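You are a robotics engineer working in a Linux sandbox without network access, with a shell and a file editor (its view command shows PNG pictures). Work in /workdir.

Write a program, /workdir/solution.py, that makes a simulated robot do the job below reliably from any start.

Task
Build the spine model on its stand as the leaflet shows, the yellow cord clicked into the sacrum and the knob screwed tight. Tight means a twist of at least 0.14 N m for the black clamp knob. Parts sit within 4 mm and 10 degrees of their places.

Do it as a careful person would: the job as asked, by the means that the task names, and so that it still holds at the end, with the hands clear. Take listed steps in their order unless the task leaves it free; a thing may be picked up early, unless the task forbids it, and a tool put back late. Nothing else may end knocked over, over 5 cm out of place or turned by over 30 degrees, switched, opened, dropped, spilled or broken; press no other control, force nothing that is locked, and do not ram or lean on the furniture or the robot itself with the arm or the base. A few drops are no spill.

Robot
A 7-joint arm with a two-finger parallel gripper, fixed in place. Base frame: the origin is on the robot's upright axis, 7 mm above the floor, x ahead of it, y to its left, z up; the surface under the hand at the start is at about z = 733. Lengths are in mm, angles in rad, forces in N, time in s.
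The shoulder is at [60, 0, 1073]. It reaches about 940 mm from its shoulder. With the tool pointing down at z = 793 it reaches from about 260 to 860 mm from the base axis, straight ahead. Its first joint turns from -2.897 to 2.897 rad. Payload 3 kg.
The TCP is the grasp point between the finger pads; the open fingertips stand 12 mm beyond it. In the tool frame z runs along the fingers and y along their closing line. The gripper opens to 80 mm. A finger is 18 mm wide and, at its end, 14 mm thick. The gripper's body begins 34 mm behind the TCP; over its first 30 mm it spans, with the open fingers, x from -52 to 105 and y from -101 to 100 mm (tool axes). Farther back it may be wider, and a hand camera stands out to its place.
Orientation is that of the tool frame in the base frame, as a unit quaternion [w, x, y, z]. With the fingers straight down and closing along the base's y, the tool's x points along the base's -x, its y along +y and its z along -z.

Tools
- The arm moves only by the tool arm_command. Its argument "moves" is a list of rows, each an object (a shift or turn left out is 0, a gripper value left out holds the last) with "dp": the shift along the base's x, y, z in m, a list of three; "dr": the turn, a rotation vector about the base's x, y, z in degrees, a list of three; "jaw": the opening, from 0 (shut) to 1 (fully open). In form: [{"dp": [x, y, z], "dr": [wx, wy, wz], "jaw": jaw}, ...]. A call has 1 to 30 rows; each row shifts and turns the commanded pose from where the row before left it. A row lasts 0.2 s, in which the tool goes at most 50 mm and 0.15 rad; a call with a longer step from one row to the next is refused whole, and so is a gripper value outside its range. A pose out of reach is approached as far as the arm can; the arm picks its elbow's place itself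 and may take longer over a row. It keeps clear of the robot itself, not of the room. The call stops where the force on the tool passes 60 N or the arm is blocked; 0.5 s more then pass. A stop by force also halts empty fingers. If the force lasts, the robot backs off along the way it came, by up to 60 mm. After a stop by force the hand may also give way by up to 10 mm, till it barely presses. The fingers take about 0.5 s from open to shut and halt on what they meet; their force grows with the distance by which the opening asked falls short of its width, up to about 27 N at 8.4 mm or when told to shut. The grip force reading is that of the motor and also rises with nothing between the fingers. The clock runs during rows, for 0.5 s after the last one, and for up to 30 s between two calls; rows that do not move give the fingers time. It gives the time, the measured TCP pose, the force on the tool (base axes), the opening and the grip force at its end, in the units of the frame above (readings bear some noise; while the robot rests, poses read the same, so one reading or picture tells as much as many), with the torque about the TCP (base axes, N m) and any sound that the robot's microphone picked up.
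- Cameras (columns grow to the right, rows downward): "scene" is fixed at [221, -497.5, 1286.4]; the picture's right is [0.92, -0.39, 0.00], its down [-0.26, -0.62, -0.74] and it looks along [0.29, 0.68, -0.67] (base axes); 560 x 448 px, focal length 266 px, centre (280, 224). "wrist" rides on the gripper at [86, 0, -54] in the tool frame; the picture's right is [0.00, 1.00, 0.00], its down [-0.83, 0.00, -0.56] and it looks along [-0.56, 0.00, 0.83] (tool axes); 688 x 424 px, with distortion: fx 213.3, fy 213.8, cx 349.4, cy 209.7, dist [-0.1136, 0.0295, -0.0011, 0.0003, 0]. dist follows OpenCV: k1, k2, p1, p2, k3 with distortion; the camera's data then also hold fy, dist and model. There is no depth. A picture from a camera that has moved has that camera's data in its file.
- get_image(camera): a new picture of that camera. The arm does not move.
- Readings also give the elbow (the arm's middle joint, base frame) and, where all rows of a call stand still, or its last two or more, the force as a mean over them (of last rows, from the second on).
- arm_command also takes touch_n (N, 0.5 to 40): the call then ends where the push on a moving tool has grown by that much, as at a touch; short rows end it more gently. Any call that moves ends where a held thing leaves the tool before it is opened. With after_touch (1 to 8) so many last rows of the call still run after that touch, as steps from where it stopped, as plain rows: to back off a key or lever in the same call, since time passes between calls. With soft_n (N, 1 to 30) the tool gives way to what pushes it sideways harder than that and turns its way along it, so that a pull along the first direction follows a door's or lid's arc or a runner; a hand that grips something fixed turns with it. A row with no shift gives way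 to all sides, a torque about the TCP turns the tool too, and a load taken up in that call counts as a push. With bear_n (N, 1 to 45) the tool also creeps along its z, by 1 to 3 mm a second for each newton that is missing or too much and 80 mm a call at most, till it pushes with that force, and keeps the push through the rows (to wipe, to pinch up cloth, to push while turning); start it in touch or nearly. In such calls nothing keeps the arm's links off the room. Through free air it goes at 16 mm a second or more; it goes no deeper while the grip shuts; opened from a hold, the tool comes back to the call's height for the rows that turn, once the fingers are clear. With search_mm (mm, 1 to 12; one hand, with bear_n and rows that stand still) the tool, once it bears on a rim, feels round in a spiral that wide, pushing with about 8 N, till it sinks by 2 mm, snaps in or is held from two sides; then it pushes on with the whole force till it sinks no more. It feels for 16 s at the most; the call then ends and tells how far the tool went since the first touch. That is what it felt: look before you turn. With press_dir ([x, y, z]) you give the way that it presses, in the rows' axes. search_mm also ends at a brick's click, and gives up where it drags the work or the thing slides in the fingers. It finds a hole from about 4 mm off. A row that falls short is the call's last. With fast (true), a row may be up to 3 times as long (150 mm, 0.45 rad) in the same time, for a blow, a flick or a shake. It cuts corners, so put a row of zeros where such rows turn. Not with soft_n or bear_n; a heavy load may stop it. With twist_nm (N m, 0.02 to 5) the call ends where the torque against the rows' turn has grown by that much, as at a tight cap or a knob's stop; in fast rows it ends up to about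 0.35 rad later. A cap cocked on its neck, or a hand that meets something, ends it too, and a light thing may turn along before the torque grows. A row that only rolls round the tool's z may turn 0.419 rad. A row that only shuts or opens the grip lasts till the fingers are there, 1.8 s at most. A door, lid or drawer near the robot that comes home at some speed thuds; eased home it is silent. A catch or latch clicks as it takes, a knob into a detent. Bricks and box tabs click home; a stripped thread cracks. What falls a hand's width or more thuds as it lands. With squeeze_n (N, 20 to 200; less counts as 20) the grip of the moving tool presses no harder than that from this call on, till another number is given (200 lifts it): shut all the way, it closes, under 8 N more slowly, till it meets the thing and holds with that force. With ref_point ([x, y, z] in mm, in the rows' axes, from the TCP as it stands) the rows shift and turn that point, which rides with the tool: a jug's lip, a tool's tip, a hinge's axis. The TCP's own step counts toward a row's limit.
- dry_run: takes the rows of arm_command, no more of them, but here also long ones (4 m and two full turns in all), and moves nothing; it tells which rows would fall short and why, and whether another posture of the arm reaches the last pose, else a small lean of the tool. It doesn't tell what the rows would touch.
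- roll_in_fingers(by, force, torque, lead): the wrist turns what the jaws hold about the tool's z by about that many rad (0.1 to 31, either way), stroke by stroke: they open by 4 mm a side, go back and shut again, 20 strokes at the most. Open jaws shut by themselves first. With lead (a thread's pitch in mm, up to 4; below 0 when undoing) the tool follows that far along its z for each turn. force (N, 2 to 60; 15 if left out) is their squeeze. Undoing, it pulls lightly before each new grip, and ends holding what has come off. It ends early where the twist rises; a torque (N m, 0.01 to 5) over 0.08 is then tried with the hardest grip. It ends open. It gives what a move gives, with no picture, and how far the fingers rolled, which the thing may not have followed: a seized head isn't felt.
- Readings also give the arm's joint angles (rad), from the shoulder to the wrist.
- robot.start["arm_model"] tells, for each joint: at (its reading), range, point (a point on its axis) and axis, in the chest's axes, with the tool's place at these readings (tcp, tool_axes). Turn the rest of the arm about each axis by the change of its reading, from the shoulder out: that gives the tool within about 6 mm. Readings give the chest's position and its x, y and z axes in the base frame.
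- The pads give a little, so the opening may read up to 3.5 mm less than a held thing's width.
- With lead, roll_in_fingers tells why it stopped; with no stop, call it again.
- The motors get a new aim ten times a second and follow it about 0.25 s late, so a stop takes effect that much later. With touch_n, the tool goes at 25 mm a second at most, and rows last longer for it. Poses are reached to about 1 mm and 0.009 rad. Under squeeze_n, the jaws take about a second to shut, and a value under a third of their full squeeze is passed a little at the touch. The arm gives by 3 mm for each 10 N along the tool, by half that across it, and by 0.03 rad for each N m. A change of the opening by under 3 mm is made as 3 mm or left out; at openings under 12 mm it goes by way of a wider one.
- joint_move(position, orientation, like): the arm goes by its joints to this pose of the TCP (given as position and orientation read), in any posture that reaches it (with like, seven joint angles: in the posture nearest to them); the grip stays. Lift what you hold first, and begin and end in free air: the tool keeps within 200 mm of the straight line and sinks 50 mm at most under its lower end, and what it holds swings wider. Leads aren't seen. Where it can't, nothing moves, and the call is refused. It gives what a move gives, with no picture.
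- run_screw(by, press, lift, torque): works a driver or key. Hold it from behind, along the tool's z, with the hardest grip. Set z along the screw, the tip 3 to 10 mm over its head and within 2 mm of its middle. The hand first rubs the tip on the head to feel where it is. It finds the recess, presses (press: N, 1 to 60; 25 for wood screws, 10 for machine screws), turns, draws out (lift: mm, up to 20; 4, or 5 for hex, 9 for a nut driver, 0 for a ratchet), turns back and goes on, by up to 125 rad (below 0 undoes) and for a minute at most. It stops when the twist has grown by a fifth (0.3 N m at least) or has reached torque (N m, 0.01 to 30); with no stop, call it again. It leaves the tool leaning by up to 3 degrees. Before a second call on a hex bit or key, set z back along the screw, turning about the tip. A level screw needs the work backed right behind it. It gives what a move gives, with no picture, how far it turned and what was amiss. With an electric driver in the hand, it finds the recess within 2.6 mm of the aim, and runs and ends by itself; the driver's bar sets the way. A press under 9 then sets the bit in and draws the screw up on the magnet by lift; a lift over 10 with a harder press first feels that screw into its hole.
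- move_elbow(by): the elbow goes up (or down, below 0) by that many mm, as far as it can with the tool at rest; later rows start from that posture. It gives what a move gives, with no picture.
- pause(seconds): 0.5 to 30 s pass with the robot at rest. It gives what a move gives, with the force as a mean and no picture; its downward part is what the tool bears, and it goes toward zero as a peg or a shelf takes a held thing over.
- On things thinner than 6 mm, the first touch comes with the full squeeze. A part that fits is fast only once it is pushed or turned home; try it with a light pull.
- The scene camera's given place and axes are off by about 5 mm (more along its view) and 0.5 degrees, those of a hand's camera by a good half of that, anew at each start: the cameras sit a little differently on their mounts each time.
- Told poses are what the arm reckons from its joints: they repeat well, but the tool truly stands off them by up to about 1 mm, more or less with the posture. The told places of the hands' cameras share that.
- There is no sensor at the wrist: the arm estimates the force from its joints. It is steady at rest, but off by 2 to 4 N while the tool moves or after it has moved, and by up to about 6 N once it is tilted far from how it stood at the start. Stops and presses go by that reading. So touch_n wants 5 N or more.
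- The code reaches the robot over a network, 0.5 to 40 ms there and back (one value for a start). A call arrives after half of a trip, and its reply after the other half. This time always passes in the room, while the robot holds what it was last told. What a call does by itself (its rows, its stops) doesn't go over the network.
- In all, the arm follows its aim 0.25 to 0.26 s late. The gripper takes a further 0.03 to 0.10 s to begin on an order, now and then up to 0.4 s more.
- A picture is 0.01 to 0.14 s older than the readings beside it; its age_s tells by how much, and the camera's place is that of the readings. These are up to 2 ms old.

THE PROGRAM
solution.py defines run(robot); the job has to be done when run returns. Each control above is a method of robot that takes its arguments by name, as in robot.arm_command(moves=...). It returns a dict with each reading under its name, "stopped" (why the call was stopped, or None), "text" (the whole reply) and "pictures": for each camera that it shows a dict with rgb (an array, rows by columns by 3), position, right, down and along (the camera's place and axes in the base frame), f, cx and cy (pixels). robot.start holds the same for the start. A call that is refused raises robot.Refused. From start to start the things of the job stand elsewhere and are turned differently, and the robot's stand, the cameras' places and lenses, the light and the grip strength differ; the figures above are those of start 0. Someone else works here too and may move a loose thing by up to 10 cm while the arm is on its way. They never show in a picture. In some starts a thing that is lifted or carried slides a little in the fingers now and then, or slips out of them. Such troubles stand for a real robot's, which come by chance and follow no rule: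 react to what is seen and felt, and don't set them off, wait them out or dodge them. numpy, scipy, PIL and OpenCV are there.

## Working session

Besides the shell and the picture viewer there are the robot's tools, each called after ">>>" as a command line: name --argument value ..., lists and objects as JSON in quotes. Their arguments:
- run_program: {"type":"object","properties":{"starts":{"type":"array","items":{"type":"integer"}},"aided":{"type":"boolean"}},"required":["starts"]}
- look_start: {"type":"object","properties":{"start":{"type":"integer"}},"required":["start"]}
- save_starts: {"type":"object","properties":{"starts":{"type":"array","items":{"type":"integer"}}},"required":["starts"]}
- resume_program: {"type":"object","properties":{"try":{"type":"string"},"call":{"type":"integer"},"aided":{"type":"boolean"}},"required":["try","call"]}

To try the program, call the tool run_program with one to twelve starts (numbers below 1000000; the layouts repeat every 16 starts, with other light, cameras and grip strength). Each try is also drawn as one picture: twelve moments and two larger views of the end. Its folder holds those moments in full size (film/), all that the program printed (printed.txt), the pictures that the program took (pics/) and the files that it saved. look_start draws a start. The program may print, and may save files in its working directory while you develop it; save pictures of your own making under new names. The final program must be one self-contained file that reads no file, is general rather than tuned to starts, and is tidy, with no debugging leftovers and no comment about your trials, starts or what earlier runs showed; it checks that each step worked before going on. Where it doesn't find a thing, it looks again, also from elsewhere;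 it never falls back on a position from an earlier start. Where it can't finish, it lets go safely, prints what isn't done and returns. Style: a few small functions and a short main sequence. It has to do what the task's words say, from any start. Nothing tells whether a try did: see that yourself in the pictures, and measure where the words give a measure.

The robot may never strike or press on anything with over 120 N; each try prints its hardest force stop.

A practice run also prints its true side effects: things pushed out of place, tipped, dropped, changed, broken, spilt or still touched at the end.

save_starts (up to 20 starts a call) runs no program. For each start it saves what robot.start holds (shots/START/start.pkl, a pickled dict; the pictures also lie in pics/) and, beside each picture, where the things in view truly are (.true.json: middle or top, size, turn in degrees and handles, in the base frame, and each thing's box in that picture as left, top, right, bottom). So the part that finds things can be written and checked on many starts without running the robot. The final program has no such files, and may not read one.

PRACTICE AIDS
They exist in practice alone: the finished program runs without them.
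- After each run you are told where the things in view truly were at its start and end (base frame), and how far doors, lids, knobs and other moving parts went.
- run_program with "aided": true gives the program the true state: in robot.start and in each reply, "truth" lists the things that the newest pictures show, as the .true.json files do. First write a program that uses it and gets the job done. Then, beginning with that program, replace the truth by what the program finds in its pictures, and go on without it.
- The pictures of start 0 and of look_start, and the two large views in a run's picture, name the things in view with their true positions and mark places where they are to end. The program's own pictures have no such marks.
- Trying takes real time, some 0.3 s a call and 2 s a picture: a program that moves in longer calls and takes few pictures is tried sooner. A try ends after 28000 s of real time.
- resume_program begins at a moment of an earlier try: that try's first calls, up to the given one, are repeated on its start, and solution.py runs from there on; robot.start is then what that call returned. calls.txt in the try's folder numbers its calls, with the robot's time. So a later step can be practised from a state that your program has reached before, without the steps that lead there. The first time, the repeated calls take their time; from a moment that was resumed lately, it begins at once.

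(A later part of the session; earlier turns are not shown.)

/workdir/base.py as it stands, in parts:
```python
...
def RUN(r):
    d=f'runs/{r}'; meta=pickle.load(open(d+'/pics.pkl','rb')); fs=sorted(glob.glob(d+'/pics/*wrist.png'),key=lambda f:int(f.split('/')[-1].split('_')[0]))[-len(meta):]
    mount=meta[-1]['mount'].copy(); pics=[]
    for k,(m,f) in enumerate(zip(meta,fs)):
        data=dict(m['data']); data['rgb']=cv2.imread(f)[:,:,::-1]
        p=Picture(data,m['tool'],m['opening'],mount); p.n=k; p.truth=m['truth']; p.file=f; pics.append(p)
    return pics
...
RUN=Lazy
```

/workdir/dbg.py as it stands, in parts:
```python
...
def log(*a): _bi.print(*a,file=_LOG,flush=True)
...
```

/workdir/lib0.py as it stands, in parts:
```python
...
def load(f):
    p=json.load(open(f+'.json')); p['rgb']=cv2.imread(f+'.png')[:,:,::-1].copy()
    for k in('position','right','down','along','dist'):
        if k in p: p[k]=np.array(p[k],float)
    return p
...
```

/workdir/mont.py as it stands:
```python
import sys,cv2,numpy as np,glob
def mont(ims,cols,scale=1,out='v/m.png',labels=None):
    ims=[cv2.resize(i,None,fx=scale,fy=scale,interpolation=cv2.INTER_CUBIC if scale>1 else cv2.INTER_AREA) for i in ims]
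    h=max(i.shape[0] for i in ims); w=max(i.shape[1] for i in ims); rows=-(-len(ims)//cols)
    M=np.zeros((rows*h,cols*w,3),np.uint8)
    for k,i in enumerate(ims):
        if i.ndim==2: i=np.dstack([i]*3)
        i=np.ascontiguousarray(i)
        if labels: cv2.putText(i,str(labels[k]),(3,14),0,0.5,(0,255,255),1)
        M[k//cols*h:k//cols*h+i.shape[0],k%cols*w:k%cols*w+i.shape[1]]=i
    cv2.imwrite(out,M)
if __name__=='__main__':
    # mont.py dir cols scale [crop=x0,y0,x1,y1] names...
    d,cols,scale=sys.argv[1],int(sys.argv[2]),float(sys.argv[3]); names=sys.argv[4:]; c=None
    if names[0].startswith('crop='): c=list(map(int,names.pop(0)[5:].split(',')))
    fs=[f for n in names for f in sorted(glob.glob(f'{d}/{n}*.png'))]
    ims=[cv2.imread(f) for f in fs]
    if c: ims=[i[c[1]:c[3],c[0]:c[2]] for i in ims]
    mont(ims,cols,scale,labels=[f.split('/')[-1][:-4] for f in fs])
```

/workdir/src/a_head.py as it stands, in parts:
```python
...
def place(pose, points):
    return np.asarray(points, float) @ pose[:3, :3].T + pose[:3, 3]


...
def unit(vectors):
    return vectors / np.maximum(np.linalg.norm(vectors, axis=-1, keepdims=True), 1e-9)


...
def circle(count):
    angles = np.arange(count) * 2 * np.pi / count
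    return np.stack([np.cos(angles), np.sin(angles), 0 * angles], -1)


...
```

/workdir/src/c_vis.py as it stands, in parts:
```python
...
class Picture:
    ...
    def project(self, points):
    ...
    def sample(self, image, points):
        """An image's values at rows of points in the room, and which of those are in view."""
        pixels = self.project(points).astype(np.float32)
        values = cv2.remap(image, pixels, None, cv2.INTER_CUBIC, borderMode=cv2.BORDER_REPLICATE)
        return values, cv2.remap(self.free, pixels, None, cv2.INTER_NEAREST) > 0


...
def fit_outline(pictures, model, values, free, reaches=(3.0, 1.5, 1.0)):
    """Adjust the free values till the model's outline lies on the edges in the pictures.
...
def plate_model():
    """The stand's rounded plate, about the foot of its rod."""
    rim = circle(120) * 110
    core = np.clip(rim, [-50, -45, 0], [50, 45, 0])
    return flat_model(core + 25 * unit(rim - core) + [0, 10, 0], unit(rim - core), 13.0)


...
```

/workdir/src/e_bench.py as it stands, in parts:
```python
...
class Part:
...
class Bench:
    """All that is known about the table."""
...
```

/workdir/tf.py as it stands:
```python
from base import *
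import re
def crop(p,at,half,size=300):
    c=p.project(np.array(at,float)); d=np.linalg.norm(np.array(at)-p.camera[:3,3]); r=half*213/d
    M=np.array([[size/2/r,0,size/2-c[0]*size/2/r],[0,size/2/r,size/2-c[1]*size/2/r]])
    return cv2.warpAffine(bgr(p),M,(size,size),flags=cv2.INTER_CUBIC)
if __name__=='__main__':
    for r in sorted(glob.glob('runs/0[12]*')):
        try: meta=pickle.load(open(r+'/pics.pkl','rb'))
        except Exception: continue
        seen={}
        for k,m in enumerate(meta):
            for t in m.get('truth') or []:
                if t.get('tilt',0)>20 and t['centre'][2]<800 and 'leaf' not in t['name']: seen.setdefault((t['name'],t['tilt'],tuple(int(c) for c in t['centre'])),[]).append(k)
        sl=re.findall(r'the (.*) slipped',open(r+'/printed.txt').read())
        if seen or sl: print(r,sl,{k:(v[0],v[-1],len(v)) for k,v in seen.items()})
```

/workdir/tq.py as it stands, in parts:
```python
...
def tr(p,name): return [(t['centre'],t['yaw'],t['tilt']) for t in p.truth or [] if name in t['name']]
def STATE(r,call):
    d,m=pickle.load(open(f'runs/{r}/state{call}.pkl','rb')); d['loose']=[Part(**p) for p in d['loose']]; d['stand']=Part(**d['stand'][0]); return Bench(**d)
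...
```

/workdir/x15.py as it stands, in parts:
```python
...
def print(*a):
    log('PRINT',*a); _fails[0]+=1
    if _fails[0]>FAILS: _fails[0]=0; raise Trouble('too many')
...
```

```bash
cd /workdir && cat src/j_fit.py; cat dbg.py x12.py ev.sh
```

```text
# ---------------------------------------------------------------- building

STROKE = 270        # the wrist's turn with one grip on the knob
FREE_TURNS = 5.0    # that the knob surely makes before it seats
# Mean twists (N m) over so many rough readings that show the knob to be past 0.14 N m.
TIGHT = ((1, 0.42), (2, 0.3), (12, 0.17))


def feed(arm, bench, hold, level, step=2.0, push=10, slack=3.0):
    """Lower the hand to a level; where the held part catches, try a little to each side in turn."""
    goal = shifted(arm.pose, UP * (level - arm.pose[2, 3]))
    mouth = hold.in_tool(UP * -bench.length(hold.part.name))
    axis, twists = place(goal, mouth), (0,) if hold.part.kind in TURNS else (3, -3, 0)
    for offset, twist in zip([*circle(6) * 0.9, *circle(12) * 1.9, *circle(15) * 3, 0], cycle(twists)):
        arm.shift(UP * (goal[2, 3] - arm.pose[2, 3]), step, touch_n=push)
        short = arm.pose[2, 3] - goal[2, 3]
        log('feed', hold.part.name, round(short, 1), arm.reply['force'], bool(arm.reply['stopped']))
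        check_grip(arm, hold)
        if short < slack:
            return
        arm.shift(UP * 3)
        arm.settle(upright(axis + offset + UP * (short + 3), twist) @ shifted(goal, -axis), mouth, rounds=2)
    raise Trouble(f"the {hold.part.name} did not go on")


def lean_to(arm, lean):
    """Lean the hand while the rod keeps the part upright, so that it turns between the pads."""
    angle = lean - lean_of(arm.pose)
    count = 1 + int(abs(angle) / 3)
    arm.send([{"dr": (arm.pose[:3, 1] * angle / count).tolist()}] * count,
             ref_point=(arm.pose[:3, 2] * PAD).tolist())


def thread(arm, bench, hold):
    """Put a part over the rod and guide it down to its seat."""
    seat, top = hold.to_goal.poses[0], hold.to_goal.poses[-4]
    feed(arm, bench, hold, top[2, 3])
    if seat is not top:
        if lean_of(top) > lean_of(seat) + 1:
            lean_to(arm, GUIDE_LEAN - 3)
            lean_to(arm, GUIDE_LEAN)    # coming back frees the part, which has cocked on the rod
        steps, ok = arm.chain.follow(arm.joints[None], np.array([hold.to_goal.poses[4::-1]]))
        log('model', ok, steps[0, -1], arm.chain.clearance(steps[0], bench.posts(), []).min())
        feed(arm, bench, hold, seat[2, 3], 5, 16, 5)
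        log('real ', ok, arm.joints, 'gap', round(place(arm.pose, UP * PAD)[2] - place(hold.grip, UP * PAD)[2] - bench.height(hold.part.name) - bench.stack_top(), 1))
    let_go(arm, hold)


def plug_cord(arm, bench, hold):
    """Push the cord down into the sacrum till it is heard to click."""
    level, arm.sounds = hold.to_goal.poses[0][2, 3], ""
    feed(arm, bench, hold, arm.pose[2, 3] - 15, 1.5, 8, 5)
    arm.shift(UP * (level + 4 - arm.pose[2, 3]), 2, touch_n=15)
    if hold.part.tilt:  # off the table it could only be taken by the very fingertips
        arm.jaws(hold.opening(4))
        arm.shift(unit(arm.pose[:3, 2] * [1, 1, 0]) * 7, 2)
        arm.jaws(0)
    while "snap" not in arm.sounds and "click" not in arm.sounds:
        if arm.reply["force"][2] > 50 or arm.pose[2, 3] < level - 22:
            raise Trouble("the cord did not click in")
        arm.shift(UP * -3, 1)
    let_go(arm, hold)


def tighten(arm, bench, yaw, idle):
    """Turn the knob on by a stroke in small steps; tells whether it came tight.

    Then the twist stops the hand or stays over the idle one, or the stand turns along though held down."""
    twists, stops = [], 0
    for _ in range(STROKE // 10):
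        if stops:
            arm.shift(UP * -7, 2.6)  # a stop also ends the push
        stops = 0 if arm.roll(10, 2.6, twist_nm=0.35) else stops + 1
        twists.append(arm.reply["moment"][2] - idle)
        before, yaw = yaw, stand_seen(bench, [arm.picture()], yaw - 2)[3]
        log('tighten', stops, round(twists[-1], 2), round(yaw, 1), arm.reply['force'], knob_truth())
        if stops > 1 or wrap(before - yaw) > 7 or any(sum(twists[-count:]) > count * twist for count, twist in TIGHT):
            return True
    return False


def screw_knob(arm, bench, hold):
    """Run the knob down its thread stroke by stroke, bearing on it to keep the stand in place."""
    feed(arm, bench, hold, hold.to_goal.poses[0][2, 3], 1.5, 8, 5.5)
    level, places, twists = arm.pose[2, 3], [], []
    for stroke in range(12):
        let_go(arm, hold)
        arm.roll(np.degrees(arm.chain.low[6] + 0.35 - arm.joints[6]))
        places.append(stand_seen(bench, [arm.picture()], places[-1][3] if places else bench.stand.yaw))
        centre = bench.tip[:2] + (places[-1] - places[0])[:2] * (apart(places[-1], places[0]) > 0.8)
        arm.settle(hand_pose([*centre, level - stroke * STROKE / 360], bearing(arm.pose[:3, 1]) - 90))
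        arm.jaws(0)
        check_grip(arm, hold)
        rest = arm.reply["force"][2]
        arm.shift(UP * -10, 2.6)
        free = np.clip(FREE_TURNS * 360 * bench.scale - stroke * STROKE, 0, STROKE)
        if free:
            arm.roll(free)
            twists.append(arm.reply["moment"][2])
        log('stroke', stroke, twists[-1], arm.reply['force'], knob_truth())
        tight = not free and tighten(arm, bench, places[-1][3], np.median(twists))
        arm.shift(UP * np.clip((arm.reply["force"][2] - rest) / 2.6, 0, 10), 2.6)
        if tight:
            return let_go(arm, hold)
    raise Trouble("the knob did not come tight")


def draw_back(arm, hold):
    """Take the hand off the stand the way it came, with the part if that is still held."""
    top, above = hold.to_goal.poses[-4], hold.to_goal.poses[-2]
    if not arm.load:
        arm.jaws(hold.opening(6))
    if abs(lean_of(arm.pose) - lean_of(top)) > 4:
        arm.shift(UP * (leaned(top, lean_of(arm.pose) - lean_of(top))[2, 3] - arm.pose[2, 3]), 5 if arm.load else 25)
        lean_to(arm, lean_of(top))
    arm.shift(UP * (above[2, 3] - arm.pose[2, 3]), 5 if arm.load else 20)


def put_on(arm, bench, hold):
    """Bring the held part to the stand and fit it."""
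    name = hold.part.name
    travel(arm, bench, hold.to_goal)
    check_grip(arm, hold)
    sees_plate = abs(lean_of(arm.pose)) < 30
    if sees_plate and apart(stand_seen(bench, [arm.picture()], bench.stand.yaw), bench.tip) > 4:
        raise Trouble("the stand has been moved")
    try:
        arm.settle(shifted(entry_pose(bench, name) @ hold.grip, UP * 5), hold.in_tool(UP * -bench.length(name)))
        {"cord": plug_cord, "knob": screw_knob}.get(name, thread)(arm, bench, hold)
        log('seated', name); arm.picture()
    finally:
        draw_back(arm, hold)


def fit(arm, bench, name):
    """Put a part on the stand and return True; one that lies badly for that is only laid better."""
    hold = plan_next(arm, bench, find(arm, bench, name))
    try:
        pick_up(arm, bench, hold)
        if hold.goal:
            put_down(arm, bench, hold, hold.to_goal, hold.goal)
        else:
            put_on(arm, bench, hold)
    finally:
        if arm.load:
            put_back(arm, bench, hold)
    return not hold.goal


# ---------------------------------------------------------------- checking and correcting

def way_down(arm, bench, grasp, opening):
    """The way straight down along the rod to a grasp, or None."""
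    heights = np.linspace(0, bench.tip[2] + 60 - grasp[2, 3], 6)
    return way_to(arm.chain, bench, [shifted(grasp, UP * up) for up in heights], bench.posts(), opening)


def nudge(arm, bench, moves, opening):
    """Grip at the stand and make the first of these small moves that is in reach; tells whether one was."""
    for start, end in moves:
        way = way_down(arm, bench, start, opening)
        if way:
            arm.jaws(opening)
            travel(arm, bench, way)
            if arm.line(shifted(start, UP * 20), 15) and arm.line(start, 3, touch_n=12):
                arm.settle(start)
                arm.jaws(0)
                arm.line(end, 3, 0.03)
                arm.jaws(opening)
            arm.shift(UP * (way.poses[-2][2, 3] - arm.pose[2, 3]), 20)
            return True
    return False


def straighten(arm, bench, part, askew):
    """Turn the top disc or vertebra back about the rod, as far as the hand gets round it."""
    def grasp(yaw, lean):
        return part.pose @ grip_at(UP * (0.8 if part.kind == "disc" else -9), yaw, lean)

    opening = 2 * OVAL[part.name][0] * bench.scale + 16
    return nudge(arm, bench, (
        (grasp(yaw + angle * share, lean), grasp(yaw + angle * (share - 1), lean))
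        for angle in np.clip(askew, [-50, -20], [50, 20]) for share in (0.5, 1, 0)
        for yaw, lean in ((90, 0), (90, GUIDE_LEAN), (-90, FLAT_LEAN))
        if way_down(arm, bench, grasp(yaw + angle * (share - 1), lean), opening)), opening)


def askew_by(bench, pictures, part):
    """How far the top disc or vertebra is turned from its place; a disc stands out only by its tint."""
    for picture in pictures if part.kind == "disc" else ():
        red, green, blue = (picture.rgb / np.exp([bench.colour[0], 0, bench.colour[1]])).transpose(2, 0, 1)
        tint = blue - np.maximum(red, green) if part.name == "grey disc" else red - 1.3 * green
        full = np.percentile(picture.sample(tint, [part.at + circle(24) * 10])[0], 75)
        picture.rgb = np.dstack([np.clip(tint / max(full, 1), 0, 0.8) * 60] * 3)
    model = oval_model(part.name, 8 * (part.kind == "disc"))
    values = best_fit(pictures, model, ([*part.at, part.yaw + yaw, bench.scale] for yaw in range(-90, 90, 5)))
    values, share = fit_outline(pictures, model, values, [0, 1, 3, 4], (2, 1, 1))
    log('askew', part.name, round(values[3] - part.yaw, 1), round(share, 2), values[:2] - part.at[:2])
    return values[3] - part.yaw if share > 0.3 else 0


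def find_socket(bench, pictures):
    guess = place(bench.stand.pose, np.array([0, CORD_OFFSET, HEIGHT["sacrum"]]) * bench.scale)
    holes = [find_hole(picture, guess, 4, 5.6 * bench.scale) for picture in pictures]
    log('socket', guess, holes)
    return np.mean([hole for hole in holes if hole is not None] or [guess], 0)


def inspect(arm, bench, name):
    """Whether a part is seen in its place on the stand; one that sits askew is turned straight."""
    for tries_left in range(5, -1, -1):
        log('inspect', name)
        views = check_stand(arm, bench)
        part = bench.seat(name)
        pictures = [view.without(bench.model_posts(), part.at[2]) for view in views]
        if not shows(bench, pictures, part):
            return False
        if name == "sacrum":
            bench.socket_offset = place(np.linalg.inv(bench.stand.pose), find_socket(bench, views))
        askew = askew_by(bench, pictures, part) if part.kind in ("disc", "vertebra") else 0
        if abs(askew) < 6 or not tries_left or not straighten(arm, bench, part, askew):
            break
    if abs(askew) > 10:
        print(f"Not done: the {name} sits {abs(askew):.0f} degrees askew.")
    return True


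def can_guide(arm, bench, shift):
    """Whether, with the stand shifted, the hand can guide the lowest bones nearly home."""
    shift = shift + 6 * unit((bench.tip - arm.chain.shoulder) * [1, 1, 0])

    def reaches(name, built):
        then = replace(bench, built=built, loose=[part for part in bench.loose if part.name not in built],
                       stand=replace(bench.stand, at=bench.stand.at + shift), tip=bench.tip + shift)
        point, yaws, *_ = GRIPS[kind_of(name)][0]
        return any(way_to(arm.chain, then, path, then.posts(), 70)
                   for lean, yaw in product(FITTING_LEANS[kind_of(name)], yaws)
                   for path in paths_to_seat(then, name, grip_at(np.multiply(point, bench.scale), yaw, lean))[3:4])

    return reaches("sacrum", []) and reaches("L5", ORDER[:3])


def draw_stand_in(arm, bench):
    """Slide a stand that is too far off a little nearer, by the foot of its rod."""
    def is_free(shift):
        return all(apart(part.at, place(bench.stand.pose, (x, y, 0)) + shift) > radius + 34
                   for part in bench.loose for x, y, radius, _ in POSTS["stand"])

    inward = bearing(arm.chain.shoulder - bench.tip)
    shifts = [turn("z", inward + aside) @ [by, 0, 0] for by in (20, 35, 47, 65) for aside in (0, 20, -20)]
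    shift = next((shift for shift in [0 * UP, *filter(is_free, shifts)] if can_guide(arm, bench, shift)), 0 * UP)
    grasps = [grip_at(bench.stand.at + UP * 60, inward + yaw, GUIDE_LEAN) for yaw in (120, -120, 90, -90, 180)]
    log('DRAW', shift)
    if shift.any() and nudge(arm, bench, [(grasp, shifted(grasp, shift)) for grasp in grasps], 40):
        bench.stand.at, bench.tip = bench.stand.at + shift, bench.tip + shift
        check_stand(arm, bench)


def do_step(arm, bench, name):
    """Do one step of the leaflet; after any trouble, look at everything again and try anew."""
    upset, bench.tried = False, []
    for _ in range(12):
        save(arm, bench)
        try:
            if upset and inspect(arm, bench, name) and name not in ("cord", "knob"):
                return
            if upset:
                search(arm, bench)
            upset = False
            if not fit(arm, bench, name):
                continue
            if inspect(arm, bench, name):
                return
            raise Trouble(f"the {name} is not seen in its place")
        except Trouble as trouble:
            print(f"Trying again: {trouble}.")
            log('TROUBLE', trouble)
            upset = True
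    raise Trouble(f"the {name} could not be fitted")




import pickle as _pk, time as _tm
np.set_printoptions(precision=2,suppress=True,linewidth=220)
_CALLS=[-1]; _PICS=[]; _LOG=open('log.txt','w'); _T0=_tm.time(); _TRUTH={}
import builtins as _bi
def log(*a): _bi.print(*a,file=_LOG,flush=True)
def _picture(self):
    _CALLS[0]+=1
    o=self.robot.get_image(camera="wrist"); data=o["pictures"]["wrist"]; _TRUTH['t']=o.get('truth')
    _PICS.append(dict(data={k:v for k,v in data.items() if k!='rgb'},tool=self.pose,opening=self.opening,mount=self.mount.copy(),truth=o.get('truth')))
    _pk.dump(_PICS,open('pics.pkl','wb')); log('   pic',len(_PICS)-1)
    p=Picture(data,self.pose,self.opening,self.mount); p.n=len(_PICS)-1
    return p
Arm.picture=_picture
_note=Arm.note
def _n(self,r):
    _CALLS[0]+=1
    _note(self,r)
    extra={k:(v if not isinstance(v,str) else v[:70]) for k,v in r.items() if k not in('time','position','force','moment','gripper_width','finger_force','stopped','text','pictures','truth','orientation','joint angles','elbow','chest position','chest axes','arm_model','mean force') and not k.startswith('joints')}
    log("   >",_CALLS[0],r["time"],'(%d)'%(_tm.time()-_T0),r['position'],'F',r['force'],'Mz',r['moment'][2],'w',r['gripper_width'],'q',self.joints,extra or '')
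    return r
Arm.note=_n
def save(arm,bench):
    log('STEP',len(bench.built),'call',_CALLS[0])
    d={k:v for k,v in bench.__dict__.items()}; d['loose']=[p.__dict__ for p in bench.loose]; d['stand']=[bench.stand.__dict__]
    _pk.dump(d,open('bench.pkl','wb')); _pk.dump((d,arm.mount),open('state%d.pkl'%_CALLS[0],'wb'))
def restore(robot,run,call):
    arm=Arm(robot); d,m=_pk.load(open(f'/workdir/runs/{run}/state{call}.pkl','rb')); arm.mount[:]=m; _CALLS[0]=call
    d['loose']=[Part(**p) for p in d['loose']]; d['stand']=Part(**d['stand'][0]); return arm,Bench(**d)
def knob_truth():
    return [(t['name'][:5],[int(c) for c in t['centre']],int(t['yaw']),t['tilt']) for t in _TRUTH['t'] or [] if 'knob' in t['name'] or 'stand' in t['name']]
import traceback as _tb
_run=run
def run(robot):
    try: _run(robot)
    except Exception:
        log('CRASH',_tb.format_exc()); print('CRASH',_tb.format_exc()[-200:])
    Arm(robot).picture()
#!/bin/bash
# ev.sh RUN [extra regex]: events of the tries of a run
for d in /workdir/runs/$1_*; do echo "== $d"; grep -E "^(DROPPED|DONE|FAILED|KNOBON|TROUBLE|CRASH|LAID|CORD|[A-Za-z]*Error|$2)" $d/log.txt | sed -E 's/Part\(name=//g; s/np.float64//g; s/array//g; s/(\.[0-9]{2})[0-9]+/\1/g' | cut -c1-${3:-170}; done
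```

```bash
cd /workdir && grep -n -E "TROUBLE|^stand|shows|inspect|DONE|STEP|   pic" runs/028_start0/log.txt | awk 'BEGIN{p=0} {a[NR]=$0} /stand has been moved/{k=NR} END{for(i=k-12;i<k+22;i++) print a[i]}' | cut -c1-160
```

```text
567:shows L4 0.9925675685177684
569:   pic 113
570:DONE L4 []
574:   pic 114
577:   pic 115
579:STEP 3 call 448
581:   pic 116
586:   pic 117
599:   pic 118
604:   pic 119
605:stand [-4.1   2.37] -0.5 0.62
612:   pic 120
617:TROUBLE the stand has been moved
618:STEP 3 call 478
619:inspect L3
623:   pic 121
625:   pic 122
627:   pic 123
629:   pic 124
630:stand [-1.58  1.18] 0.9 0.55
631:shows L3 0.9925675645313301
647:inspect L3
649:   pic 125
651:   pic 126
655:   pic 127
657:   pic 128
658:stand [-0.52  0.46] -0.1 0.53
659:shows L3 0.9926666651160146
673:inspect L3
676:   pic 129
678:   pic 130
680:   pic 131
682:   pic 132
683:stand [-0.21 -0.21] 0.6 0.51
```

```bash
cd /workdir && cat x15.py; cat tq.py | head -60; cat rep.py; cat base.py
```

```text
_S=int(os.getcwd().split('start')[-1]); _rng=np.random.default_rng(_S+SEED); _dropped=set(); _put_on=put_on
RADII=(600,440)
def _truth(arm,name=None):
    if name: return [(t['centre'],int(t['yaw']),t['tilt']) for t in arm.reply.get('truth') or [] if name in t['name']]
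    arm.picture(); return [(t['name'][:8],[int(c) for c in t['centre']],int(t['yaw']),t['tilt']) for t in _TRUTH['t'] or [] if t['tilt']>3 and 'leaf' not in t['name']]
def put_on(arm,bench,hold):
    key=len(bench.built),hold.part.name
    if key not in _dropped and hold.part.name in DROP:
        _dropped.add(key); spot=free_spots(arm,bench,bench.posts(),np.array([600,200,0.]))[0]; az=bearing(spot-arm.chain.shoulder)
        h=HIGH+(200 if hold.part.name=='cord' else 0)
        go_to(arm,bench,(hand_pose(spot+UP*h,az+_rng.uniform(-60,60),np.clip(lean_of(arm.pose)+_rng.uniform(-1,1)*TILT,-50,65))@pose_of(0*UP,turn('x',_rng.uniform(-1,1)*TILT)) for _ in range(30)))
        arm.jaws(80); arm.jaws(0); log('DROPPED',hold.part.name,arm.pose[:3,3].round(),_truth(arm)); check_grip(arm,hold)
    _put_on(arm,bench,hold)
_feed=feed
def feed(arm,bench,hold,*a):
    if hold.part.name=='cord':
        arm.picture(); log('CORD',[(t['centre'],t['yaw'],t['tilt']) for t in _TRUTH['t'] or [] if 'cord' in t['name']],place(arm.pose,hold.in_tool(UP*-bench.length('cord')/2)),bench.socket)
    _feed(arm,bench,hold,*a)
_fails=[0]
def print(*a):
    log('PRINT',*a); _fails[0]+=1
    if _fails[0]>FAILS: _fails[0]=0; raise Trouble('too many')
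def _lay(arm,bench,name,goals):
    part=find(arm,bench,name); key=part.kind,part.tilt; old=RIGHTING.get(key); RIGHTING[key]=goals; g=GRIPS[part.kind]; GRIPS[part.kind]=FALLEN_GRIPS[part.kind,-180]
    hold=plan_righting(arm,bench,part,bench.posts(without=part)); GRIPS[part.kind]=g; RIGHTING[key]=old or []
    if hold: pick_up(arm,bench,hold); put_down(arm,bench,hold,hold.to_goal,hold.goal)
    log('LAID',name,bool(hold),_truth(arm))
def run(robot):
    arm=Arm(robot); bench=prepare(arm); draw_stand_in(arm,bench)
    ORDER[:]=[ORDER[i] for i in STEPS]+[n for i,n in enumerate(ORDER) if i not in STEPS]
    for name in list(ORDER[:len(STEPS)]):
        _fails[0]=0
        try:
            for goals in LAY.get(name,[]): _lay(arm,bench,name,goals)
            do_step(arm,bench,name); bench.built.append(name); log('DONE',name,_truth(arm))
        except Trouble as t:
            log('FAILED',name,t,_truth(arm)); ORDER.append(ORDER.pop(len(bench.built)))
            if name=='sacrum': break
def screw_knob(arm,bench,hold):
    feed(arm, bench, hold, hold.to_goal.poses[0][2, 3], 1.5, 8, 5.5); let_go(arm,hold); log('KNOBON',_truth(arm)); raise SystemError
from tf import *
def lines(r,pat,back=1):
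    "pictures taken just before log lines that match"
    out=[];last=[]
    for l in open(f'runs/{r}/log.txt'):
        if l.startswith('   pic'): last.append(int(l.split()[1]))
        elif re.search(pat,l): out.append((last[-back:],l.strip()[:200]))
    return out
def tr(p,name): return [(t['centre'],t['yaw'],t['tilt']) for t in p.truth or [] if name in t['name']]
def STATE(r,call):
    d,m=pickle.load(open(f'runs/{r}/state{call}.pkl','rb')); d['loose']=[Part(**p) for p in d['loose']]; d['stand']=Part(**d['stand'][0]); return Bench(**d)
def best_view(P,at,k0,k1):
    def sc(k):
        m=P.meta[k]; c=np.array(m['data']['position']); v=np.array(at)-c; d=np.linalg.norm(v); v=v/d
        return (v@np.array(m['data']['along'])>0.75)*(v@np.array(m['data']['down'])<0.3)*(-v[2])**3/d
    return max(range(k0,min(k1,len(P))),key=sc)
class FakeRobot:
    def __init__(s,n): s.start=START(n%16)
def ARM(n): return Arm(FakeRobot(n))
def short(p): return (p.name,[int(v) for v in p.at],round(float(p.yaw)),round(float(p.tilt)))
def rep(f,*pairs):
    f='src/'+f+'.py'; s=open(f).read()
    for a,b in zip(pairs[::2],pairs[1::2]):
        assert s.count(a)==1,(f,s.count(a),a[:60]); s=s.replace(a,b)
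    open(f,'w').write(s)
def fn(f,name,text):
    "replace a top-level def/class"
    import re
    f='src/'+f+'.py'; s=open(f).read()
    m=re.search(r'^(def|class) '+name+r'\b.*?(?=^\S|\Z)',s,re.S|re.M); assert m,name
    s=s[:m.start()]+(text.strip('\n')+'\n\n\n' if text.strip() else '')+s[m.end():]; open(f,'w').write(s)
import glob,sys,time,pickle,json
exec(''.join(open(f).read() for f in sorted(glob.glob('src/*.py'))))
from mont import mont
np.set_printoptions(precision=2,suppress=True,linewidth=220)
def START(n): return pickle.load(open(f'shots/{n}/start.pkl','rb'))
def RUN(r):
    d=f'runs/{r}'; meta=pickle.load(open(d+'/pics.pkl','rb')); fs=sorted(glob.glob(d+'/pics/*wrist.png'),key=lambda f:int(f.split('/')[-1].split('_')[0]))[-len(meta):]
    mount=meta[-1]['mount'].copy(); pics=[]
    for k,(m,f) in enumerate(zip(meta,fs)):
        data=dict(m['data']); data['rgb']=cv2.imread(f)[:,:,::-1]
        p=Picture(data,m['tool'],m['opening'],mount); p.n=k; p.truth=m['truth']; p.file=f; pics.append(p)
    return pics
def BENCH(r):
    d=pickle.load(open(f'runs/{r}/bench.pkl','rb')); d['loose']=[Part(**p) for p in d['loose']]; d['stand']=Part(**d['stand'][0]); d['loose']=[p for p in d['loose'] if p.name!='holder']; d.pop('socket',0); d['socket_offset']=np.array([0,28,50])*d['scale']; return Bench(**d)
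def bgr(p): return np.ascontiguousarray(np.asarray(p.data['rgb'])[:,:,::-1])
def log(*a): print(*a)
class Lazy:
    "pictures of a run, loaded when asked for"
    def __init__(s,r):
        d=f'runs/{r}'; s.meta=pickle.load(open(d+'/pics.pkl','rb')); s.fs=sorted(glob.glob(d+'/pics/*wrist.png'),key=lambda f:int(f.split('/')[-1].split('_')[0]))[-len(s.meta):]; s.mount=s.meta[-1]['mount'].copy()
    def __len__(s): return len(s.meta)
    def __getitem__(s,k):
        if isinstance(k,slice): return [s[i] for i in range(len(s))[k]]
        m=s.meta[k]; data=dict(m['data']); data['rgb']=cv2.imread(s.fs[k])[:,:,::-1]
        p=Picture(data,m['tool'],m['opening'],s.mount); p.n=k; p.truth=m['truth']; p.file=s.fs[k]; return p
RUN=Lazy
```

```bash
cd /workdir && cat tf.py; grep -n "^stand" runs/028_start0/log.txt | cut -c1-100; python3 - <<'E'
from tq import *
P=RUN('028_start0')
for k in (100,105,110,112,113,119,120,121,122,125,129): print(k,tr(P[k],'stand'))
E
```

```text
from base import *
import re
def crop(p,at,half,size=300):
    c=p.project(np.array(at,float)); d=np.linalg.norm(np.array(at)-p.camera[:3,3]); r=half*213/d
    M=np.array([[size/2/r,0,size/2-c[0]*size/2/r],[0,size/2/r,size/2-c[1]*size/2/r]])
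    return cv2.warpAffine(bgr(p),M,(size,size),flags=cv2.INTER_CUBIC)
if __name__=='__main__':
    for r in sorted(glob.glob('runs/0[12]*')):
        try: meta=pickle.load(open(r+'/pics.pkl','rb'))
        except Exception: continue
        seen={}
        for k,m in enumerate(meta):
            for t in m.get('truth') or []:
                if t.get('tilt',0)>20 and t['centre'][2]<800 and 'leaf' not in t['name']: seen.setdefault((t['name'],t['tilt'],tuple(int(c) for c in t['centre'])),[]).append(k)
        sl=re.findall(r'the (.*) slipped',open(r+'/printed.txt').read())
        if seen or sl: print(r,sl,{k:(v[0],v[-1],len(v)) for k,v in seen.items()})
96:stand [-1.07  0.13] 1.0 0.53
282:stand [-0.32  0.72] 0.2 0.55
325:stand [ 0.6  -0.35] -1.1 0.56
395:stand [-0.39  0.3 ] 1.3 0.49
537:stand [-2.93  1.72] -1.3 0.57
566:stand [ 1.5  -0.21] -1.1 0.51
605:stand [-4.1   2.37] -0.5 0.62
630:stand [-1.58  1.18] 0.9 0.55
658:stand [-0.52  0.46] -0.1 0.53
683:stand [-0.21 -0.21] 0.6 0.51
712:stand [-0.13  0.22] 0.3 0.51
736:stand [0.7  0.02] -0.7 0.47
763:stand [-1.49 -0.08] 1.5 0.51
1024:stand [2.21 0.31] -1.0 0.82
100 [([476.0, -76.0, 881.0], 113.0, 0)]
105 [([476.0, -76.0, 881.0], 113.0, 0)]
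110 [([476.0, -75.0, 881.0], 113.0, 0)]
112 [([476.0, -75.0, 881.0], 113.0, 0)]
113 [([476.0, -75.0, 881.0], 113.0, 0)]
119 [([476.0, -75.0, 881.0], 113.0, 0)]
120 [([476.0, -75.0, 881.0], 113.0, 0)]
121 [([476.0, -75.0, 881.0], 113.0, 0)]
122 [([476.0, -75.0, 881.0], 113.0, 0)]
125 [([476.0, -74.0, 881.0], 113.0, 0)]
129 [([475.0, -74.0, 881.0], 114.0, 0)]
```

```bash
cd /workdir && cat > tz.py <<'E'
from tq import *
r='028_start0'; P=RUN(r); b=STATE(r,478)
ims=[]
for k in (119,121,122,123):
    p=P[k]; im=bgr(p).copy()
    v,s=fit_outline([p],plate_model(),[*b.stand.at,b.stand.yaw,b.scale],[0,1,3],(12,6,3,2)); print(k,v,s)
    pts,_=plate_model()(v,p)
    im=cv2.resize(im,None,fx=1.3,fy=1.3)
    for q in p.project(pts): cv2.circle(im,tuple(int(c*1.3) for c in q),1,(0,0,255),-1)
    ims.append(im)
mont(ims,2)
print(b.stand,b.rod_offset)
E
python3 tz.py
```

```text
119 [484.28 -67.13 750.68 112.51   1.01] 0.625
121 [484.06 -68.01 750.68 112.58   1.01] 0.7
122 [484.02 -73.21 750.68 112.73   1.01] 0.775
123 [488.97 -72.7  750.68 112.83   1.01] 0.725
Part(name='stand', at=array([486.26, -71.21, 750.68]), yaw=np.float64(113.44593452821938), tilt=0.0) [-1.7   0.18]
```

View /workdir/v/m.png

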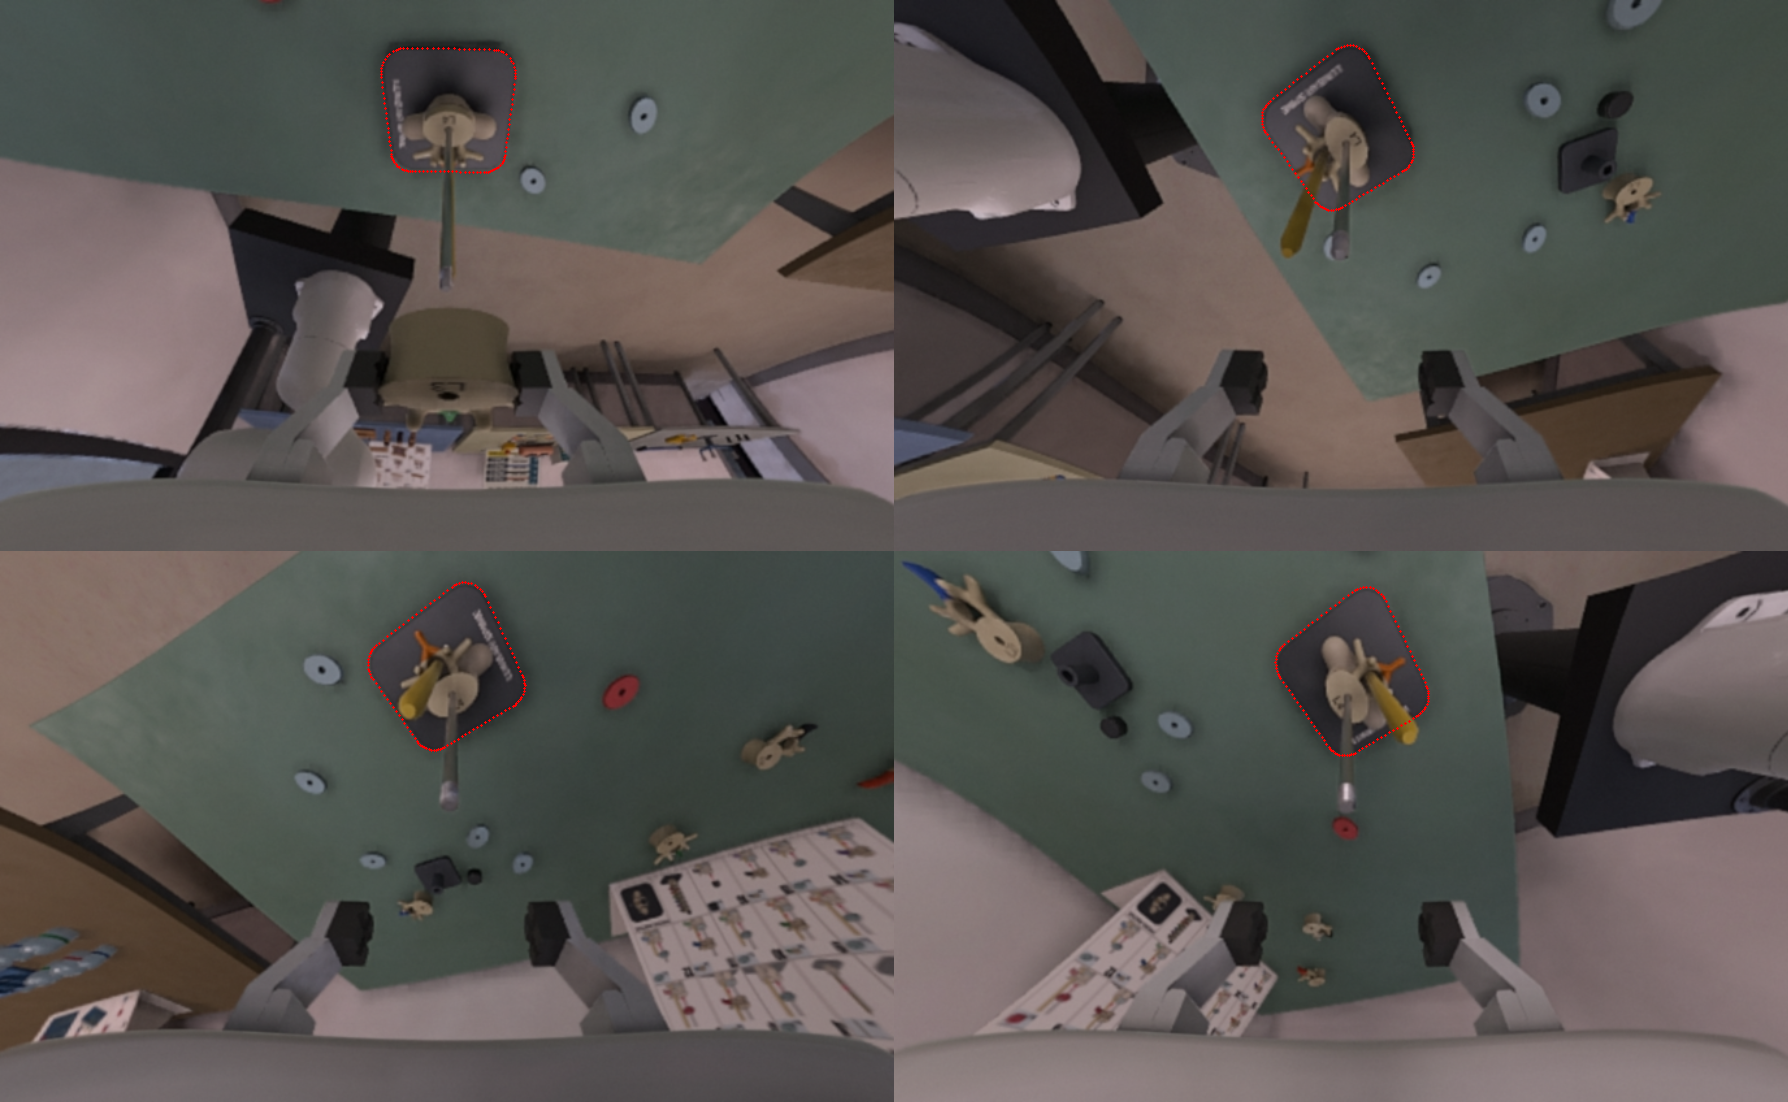

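```bash
cd /workdir && ls runs | tr '\n' ' '; cat > tz.py <<'E'
from tq import *
def tinted(b,p,mode):
    if mode==0: return p
    q=copy(p)
    pts=place(b.stand.pose,np.array([(x,y,0) for x in range(-60,61,12) for y in range(-50,71,12) if max(abs(x),abs(y-10))>45])*b.scale)
    plate=np.median(p.sample(p.rgb,[pts])[0][0],axis=0)
    if mode==1:
        r,g,bl=(p.rgb/plate*plate.mean()).transpose(2,0,1)
        t=g-(r+bl)/2
    elif mode==2:
        d=b.colour[:2]-np.log([(plate[0]+4)/(plate[1]+4),(plate[2]+4)/(plate[1]+4)])
        t=(p.colour[...,:2]-b.colour[:2])@d/(d@d)*20
    elif mode==3:
        table=np.exp([b.colour[0],0,b.colour[1]]); u=unit(plate); d=unit(table-u*(u@table)); t=p.rgb@d
    q.rgb=np.dstack([t*2]*3).astype(np.float32); return q
for r in sys.argv[1:]:
    P=RUN(r); calls=sorted(int(re.findall(r'state(\d+)',f)[0]) for f in glob.glob(f'runs/{r}/state*.pkl'))
    d,m=pickle.load(open(f'runs/{r}/state{calls[0]}.pkl','rb')); b=Bench(d['colour'],d['z'],d['scale']); s=d['stand'][0]; b.stand=Part('stand',s['at'],s['yaw'])
    groups=[];last=[];on=False
    for l in open(f'runs/{r}/log.txt'):
        if l.startswith('inspect'): last=[];on=True
        elif l.startswith('   pic'): last.append(int(l.split()[1]))
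        elif l.startswith('stand') and on: groups.append(last[:]);on=False
    groups=groups[:6]
    if not groups: continue
    pics=[[P[k] for k in g] for g in groups]
    out=r+' '+str(d['rod_offset'])
    for mode in (0,1,2,3):
        J=[];S=[];Sh=[]
        for g in pics:
            g=[tinted(b,p,mode) for p in g]
            f=lambda ps: fit_outline(ps,plate_model(),[*b.stand.at,b.stand.yaw,b.scale],[0,1,3],(12,6,3,2))
            j,sh=f(g); J.append(j); Sh.append(sh); S+=[f([p])[0]-j for p in g]
        J=np.array(J);S=np.array(S)
        out+=' | m%d sh %.2f single %.1f/%.1f joint %.2f/%.2f'%(mode,np.mean(Sh),np.hypot(*S[:,:2].T).max(),np.abs(S[:,3]).max(),np.hypot(*np.diff(J[:,:2],axis=0).T).mean(),np.abs(np.diff(J[:,3])).mean())
    print(out,flush=True)
E
time python3 tz.py 028_start0 028_start5 028_start13 $(cd runs; ls -d 024_*)
```

```text
002_start1 003_start1 004_start1 005_start1 006_start1 008_start0 008_start3 010_start0 010_start3 011_start3 012_start13 013_start13 014_start13 015_start0 015_start1 015_start2 015_start3 015_start4 015_start5 016_start0 016_start1 016_start10 016_start11 016_start12 016_start14 016_start2 016_start3 016_start6 016_start7 016_start8 016_start9 017_start5 018_start5 019_start5 020_start5 021_start0 021_start5 022_start0 022_start13 022_start5 022_start9 023_start0 023_start25 023_start5 023_start9 024_start1 024_start10 024_start12 024_start13 024_start15 024_start2 024_start3 024_start4 024_start6 024_start7 024_start8 024_start9 025_start0 025_start10 025_start13 025_start5 026_start0 026_start10 026_start13 026_start5 027_start0 027_start13 027_start5 028_start0 028_start13 028_start5 028_start0 [-1.7   0.18] | m0 sh 0.33 single 8.4/3.0 joint 1.37/1.56 | m1 sh 0.30 single 4.7/3.5 joint 0.49/0.40 | m2 sh 0.30 single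 5.9/6.3 joint 0.43/0.17 | m3 sh 0.29 single 4.9/3.4 joint 0.53/0.44
028_start5 [0.5  0.12] | m0 sh 0.47 single 2.8/1.4 joint 1.00/0.65 | m1 sh 0.44 single 3.6/1.2 joint 0.61/0.38 | m2 sh 0.35 single 5.9/2.3 joint 2.96/0.67 | m3 sh 0.45 single 3.4/1.8 joint 0.74/0.77
028_start13 [0.49 0.22] | m0 sh 0.33 single 6.2/13.8 joint 2.58/2.23 | m1 sh 0.34 single 4.7/8.4 joint 2.06/1.46 | m2 sh 0.42 single 7.6/7.2 joint 2.09/1.77 | m3 sh 0.31 single 5.6/3.1 joint 2.23/1.59
024_start1 [ 0.12 -0.58] | m0 sh 0.78 single 1.3/0.4 joint 0.15/0.06 | m1 sh 0.58 single 1.5/1.1 joint 0.21/0.32 | m2 sh 0.36 single 4.4/0.8 joint 1.19/0.26 | m3 sh 0.59 single 1.2/0.8 joint 0.30/0.34
024_start10 [ 0.17 -0.21] | m0 sh 0.84 single 1.1/0.2 joint 1.87/2.30 | m1 sh 0.66 single 1.2/0.3 joint 1.73/2.56 | m2 sh 0.38 single 3.4/2.2 joint 3.12/1.71 | m3 sh 0.69 single 1.1/0.3 joint 1.76/2.43
024_start12 [ 0.06 -0.15] | m0 sh 0.66 single 1.9/0.2 joint 0.65/0.06 | m1 sh 0.43 single 2.5/1.7 joint 0.67/0.27 | m2 sh 0.44 single 3.6/2.9 joint 1.09/0.97 | m3 sh 0.45 single 2.2/1.4 joint 0.41/0.38
024_start13 [0.56 0.26] | m0 sh 0.83 single 1.1/0.4 joint 0.19/0.14 | m1 sh 0.46 single 4.1/1.8 joint 1.19/0.61 | m2 sh 0.54 single 5.6/0.5 joint 0.11/0.15 | m3 sh 0.47 single 2.9/1.8 joint 1.13/0.69
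024_start15 [-0.26 -0.28] | m0 sh 0.78 single 1.2/0.4 joint 0.24/0.17 | m1 sh 0.58 single 1.7/1.0 joint 0.34/0.45 | m2 sh 0.38 single 3.9/3.6 joint 2.12/1.53 | m3 sh 0.57 single 1.7/0.9 joint 0.35/0.42
024_start2 [ 0.7  -0.21] | m0 sh 0.76 single 0.4/0.3 joint nan/nan | m1 sh 0.57 single 0.9/0.6 joint nan/nan | m2 sh 0.36 single 4.9/0.4 joint nan/nan | m3 sh 0.57 single 0.9/0.8 joint nan/nan
024_start3 [-0.6   0.19] | m0 sh 0.71 single 1.2/0.6 joint 0.51/0.32 | m1 sh 0.57 single 1.7/0.7 joint 0.59/0.25 | m2 sh 0.36 single 3.1/3.1 joint 1.34/1.82 | m3 sh 0.57 single 1.6/1.0 joint 0.51/0.18
024_start4 [0.73 0.44] | m0 sh 0.69 single 3.4/0.9 joint 0.65/0.14 | m1 sh 0.49 single 2.2/0.9 joint 0.90/0.35 | m2 sh 0.42 single 4.0/3.7 joint 1.89/0.22 | m3 sh 0.50 single 2.5/0.7 joint 0.91/0.35
024_start6 [-0.63 -1.09] | m0 sh 0.75 single 1.5/0.3 joint 0.52/0.26 | m1 sh 0.64 single 1.4/0.6 joint 0.20/0.01 | m2 sh 0.42 single 1.1/0.5 joint 0.38/0.88 | m3 sh 0.63 single 1.5/0.5 joint 0.20/0.01
024_start7 [ 0.52 -0.25] | m0 sh 0.84 single 1.0/0.3 joint 0.22/0.09 | m1 sh 0.66 single 2.3/0.7 joint 0.26/0.20 | m2 sh 0.42 single 4.1/2.6 joint 1.85/1.11 | m3 sh 0.80 single 1.2/0.3 joint 0.28/0.05
024_start8 [ 0.13 -0.82] | m0 sh 0.73 single 1.2/0.6 joint 0.20/0.13 | m1 sh 0.47 single 2.4/1.9 joint 0.50/0.54 | m2 sh 0.39 single 5.4/0.9 joint 0.94/0.20 | m3 sh 0.48 single 2.1/1.1 joint 0.59/0.38
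024_start9 [0.46 0.19] | m0 sh 0.84 single 0.7/0.6 joint 1.30/0.64 | m1 sh 0.58 single 1.5/0.8 joint 1.38/0.68 | m2 sh 0.39 single 3.1/2.1 joint 1.55/0.15 | m3 sh 0.62 single 1.0/0.7 joint 1.29/0.85/workdir/tz.py:35: RuntimeWarning: Mean of empty slice.
  out+=' | m%d sh %.2f single %.1f/%.1f joint %.2f/%.2f'%(mode,np.mean(Sh),np.hypot(*S[:,:2].T).max(),np.abs(S[:,3]).max(),np.hypot(*np.diff(J[:,:2],axis=0).T).mean(),np.abs(np.diff(J[:,3])).mean())
numpy/_core/_methods.py:144: RuntimeWarning: invalid value encountered in scalar divide
  ret = ret.dtype.type(ret / rcount)

real	0m46.039s
user	0m45.865s
sys	0m0.306s
```

```bash
cd /workdir && sed -i "s/s.mount=s.meta\[-1\]\['mount'\].copy()/s.mount=s.meta[-2]['mount'].copy()/" base.py && python3 tz.py 028_start0 028_start5 028_start13 027_start0 026_start0 021_start0 2>/dev/null; for r in 021 025 026 027 028; do grep -E "^(rod|felt|disc|stand)" runs/${r}_start0/log.txt | head -7 | cut -c1-330; python3 -c "
from base import *
print(RUN('${r}_start0').mount[:3,3], Rotation.from_matrix(RUN('${r}_start0').mount[:3,:3]).as_rotvec(degrees=True))"; done
```

```text
028_start0 [-1.7   0.18] | m0 sh 0.52 single 3.0/1.4 joint 0.94/0.81 | m1 sh 0.54 single 2.3/1.2 joint 0.67/0.59 | m2 sh 0.48 single 2.6/0.8 joint 0.53/0.22 | m3 sh 0.55 single 2.4/1.4 joint 0.68/0.64
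028_start5 [0.5  0.12] | m0 sh 0.76 single 0.9/0.5 joint 0.26/0.11 | m1 sh 0.61 single 1.6/0.7 joint 0.45/0.31 | m2 sh 0.42 single 3.9/1.1 joint 0.44/0.28 | m3 sh 0.62 single 1.2/0.8 joint 0.48/0.27
028_start13 [0.49 0.22] | m0 sh 0.85 single 1.0/0.3 joint 2.01/1.53 | m1 sh 0.44 single 3.2/2.8 joint 2.74/2.12 | m2 sh 0.53 single 4.5/3.4 joint 2.88/1.76 | m3 sh 0.50 single 3.5/1.5 joint 2.54/1.72
027_start0 [-1.49 -0.09] | m0 sh 0.52 single 2.5/0.7 joint 0.88/0.16 | m1 sh 0.56 single 2.1/0.4 joint 0.21/0.11 | m2 sh 0.45 single 2.7/0.4 joint 0.15/0.18 | m3 sh 0.55 single 2.1/0.4 joint 0.26/0.15
026_start0 [-0.84 -0.13] | m0 sh 0.49 single 3.6/1.3 joint 0.80/0.52 | m1 sh 0.51 single 2.7/0.9 joint 0.65/0.17 | m2 sh 0.47 single 2.6/0.6 joint 0.36/0.17 | m3 sh 0.50 single 2.7/0.8 joint 0.66/0.23
felt [581.23 243.01 733.44] 734.5
disc Part(name='red disc', at=array([523.15, 138.84, 744.19]), yaw=np.float64(124.53853419231686)) 734.5 [array([-0.28,  0.42,  0.  ]), array([0.24, 0.35, 0.  ]), array([ 0.47,  1.14, -0.  ]), array([-0.09,  0.16, -0.  ]), array([ 0.13, -0.18,  0.  ])]
felt [ 485.93  -72.89 1030.16] 1031.4
rod [487.31 -71.73 750.59 113.36   1.01] [ 485.93  -72.89 1031.4 ] [ 486.03  -71.83 1036.65    0.      0.  ] 0.7323529411764705
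[ 2.04  1.5  -1.33] [-0.14  0.24 -0.45]
felt [ 633.88 -175.42  733.86] 734.3
disc Part(name='red disc', at=array([523.06, 138.42, 743.84]), yaw=np.float64(124.5843503252824), tilt=0.0) 734.3 [array([0.11, 0.01, 0.  ]), array([0.2, 0.2, 0. ]), array([ 0.32,  0.85, -0.  ]), array([-0.21, -0.22,  0.  ]), array([-0.05,  0.38, -0.  ])]
felt [ 486.12  -73.15 1030.01] 1031.3
rod [486.94 -71.61 750.39 114.02   1.01] [ 486.12  -73.15 1031.3 ] [ 486.1   -71.75 1035.05    0.      0.  ] 0.6852941176470588
stand [-0.05 -0.12] -0.6 0.5
stand [ 1.23 -0.45] -0.4 0.49
stand [-1.24  0.01] 1.1 0.5
[ 2.16  1.46 -0.74] [-0.11  0.17 -0.45]
felt [ 633.88 -175.42  733.58] 734.1
disc Part(name='red disc', at=array([522.97, 138.47, 744.19]), yaw=np.float64(125.29784100987278), tilt=0.0) 734.1 [array([ 0.53, -0.14, -0.  ]), array([-0.08,  0.31, -0.  ]), array([ 0.26,  0.49, -0.  ]), array([-0.01, -0.01,  0.  ]), array([-0.05,  0.46,  0.  ])]
felt [ 485.95  -72.89 1030.07] 1031.5
rod [487.32 -71.65 750.2  113.2    1.01] [ 485.95  -72.89 1031.5 ] [ 485.83  -71.74 1032.      0.      0.  ] 0.75
stand [ 0.2  -0.29] 0.4 0.47
stand [-0.72 -0.54] 0.3 0.51
stand [0.05 0.79] -0.3 0.59
[ 2.    1.79 -0.5 ] [-0.03  0.21 -0.45]
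felt [581.23 243.01 733.44] 734.6
disc Part(name='red disc', at=array([523.16, 138.59, 744.28]), yaw=np.float64(124.53853419231686), tilt=0.0) 734.6 [array([-0.11,  0.45, -0.  ]), array([ 0.25,  0.29, -0.  ]), array([0.15, 1.28, 0.  ]), array([-0.02, -0.15,  0.  ]), array([-0.21, -0.03,  0.  ])]
felt [ 485.92  -73.02 1030.39] 1031.3
rod [487.64 -71.98 750.68 113.05   1.01] [ 485.92  -73.02 1031.3 ] [ 485.94  -71.79 1032.3     0.      0.  ] 0.7441176470588236
stand [-1.07  0.13] 1.0 0.53
stand [-0.32  0.72] 0.2 0.55
stand [ 0.6  -0.35] -1.1 0.56
[ 1.81  1.48 -1.41] [-0.14  0.23 -0.42]Traceback (most recent call last):
  File "<string>", line 3, in <module>
    print(RUN('025_start0').mount[:3,3], Rotation.from_matrix(RUN('025_start0').mount[:3,:3]).as_rotvec(degrees=True))
          ~~~^^^^^^^^^^^^^^
  File "/workdir/base.py", line 20, in __init__
    d=f'runs/{r}'; s.meta=pickle.load(open(d+'/pics.pkl','rb')); s.fs=sorted(glob.glob(d+'/pics/*wrist.png'),key=lambda f:int(f.split('/')[-1].split('_')[0]))[-len(s.meta):]; s.mount=s.meta[-2]['mount'].copy()
                                      ~~~~^^^^^^^^^^^^^^^^^^^^
FileNotFoundError: [Errno 2] No such file or directory: 'runs/025_start0/pics.pkl'
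```

```bash
cd /workdir && cat > tz2.py <<'E'
from tq import *
r='028_start0'; P=RUN(r); b=STATE(r,478)
ims=[]
for k in (119,121,122,123):
    p=P[k]
    v=np.array([485.94,-71.79,750.68,113,b.scale])
    pts,_=plate_model()(v,p)
    c=p.project(b.stand.at); S=4
    M=np.array([[S,0,330-c[0]*S],[0,S,330-c[1]*S]])
    im=cv2.warpAffine(bgr(p),M,(660,660),flags=cv2.INTER_CUBIC); im=np.clip(im*2.2,0,255).astype(np.uint8)
    for q in p.project(pts)[::2]: cv2.circle(im,tuple(int(c) for c in M@[*q,1]),1,(0,0,255),-1)
    ims.append(im)
mont(ims,2)
E
python3 tz2.py
```

```text
(no output)
```

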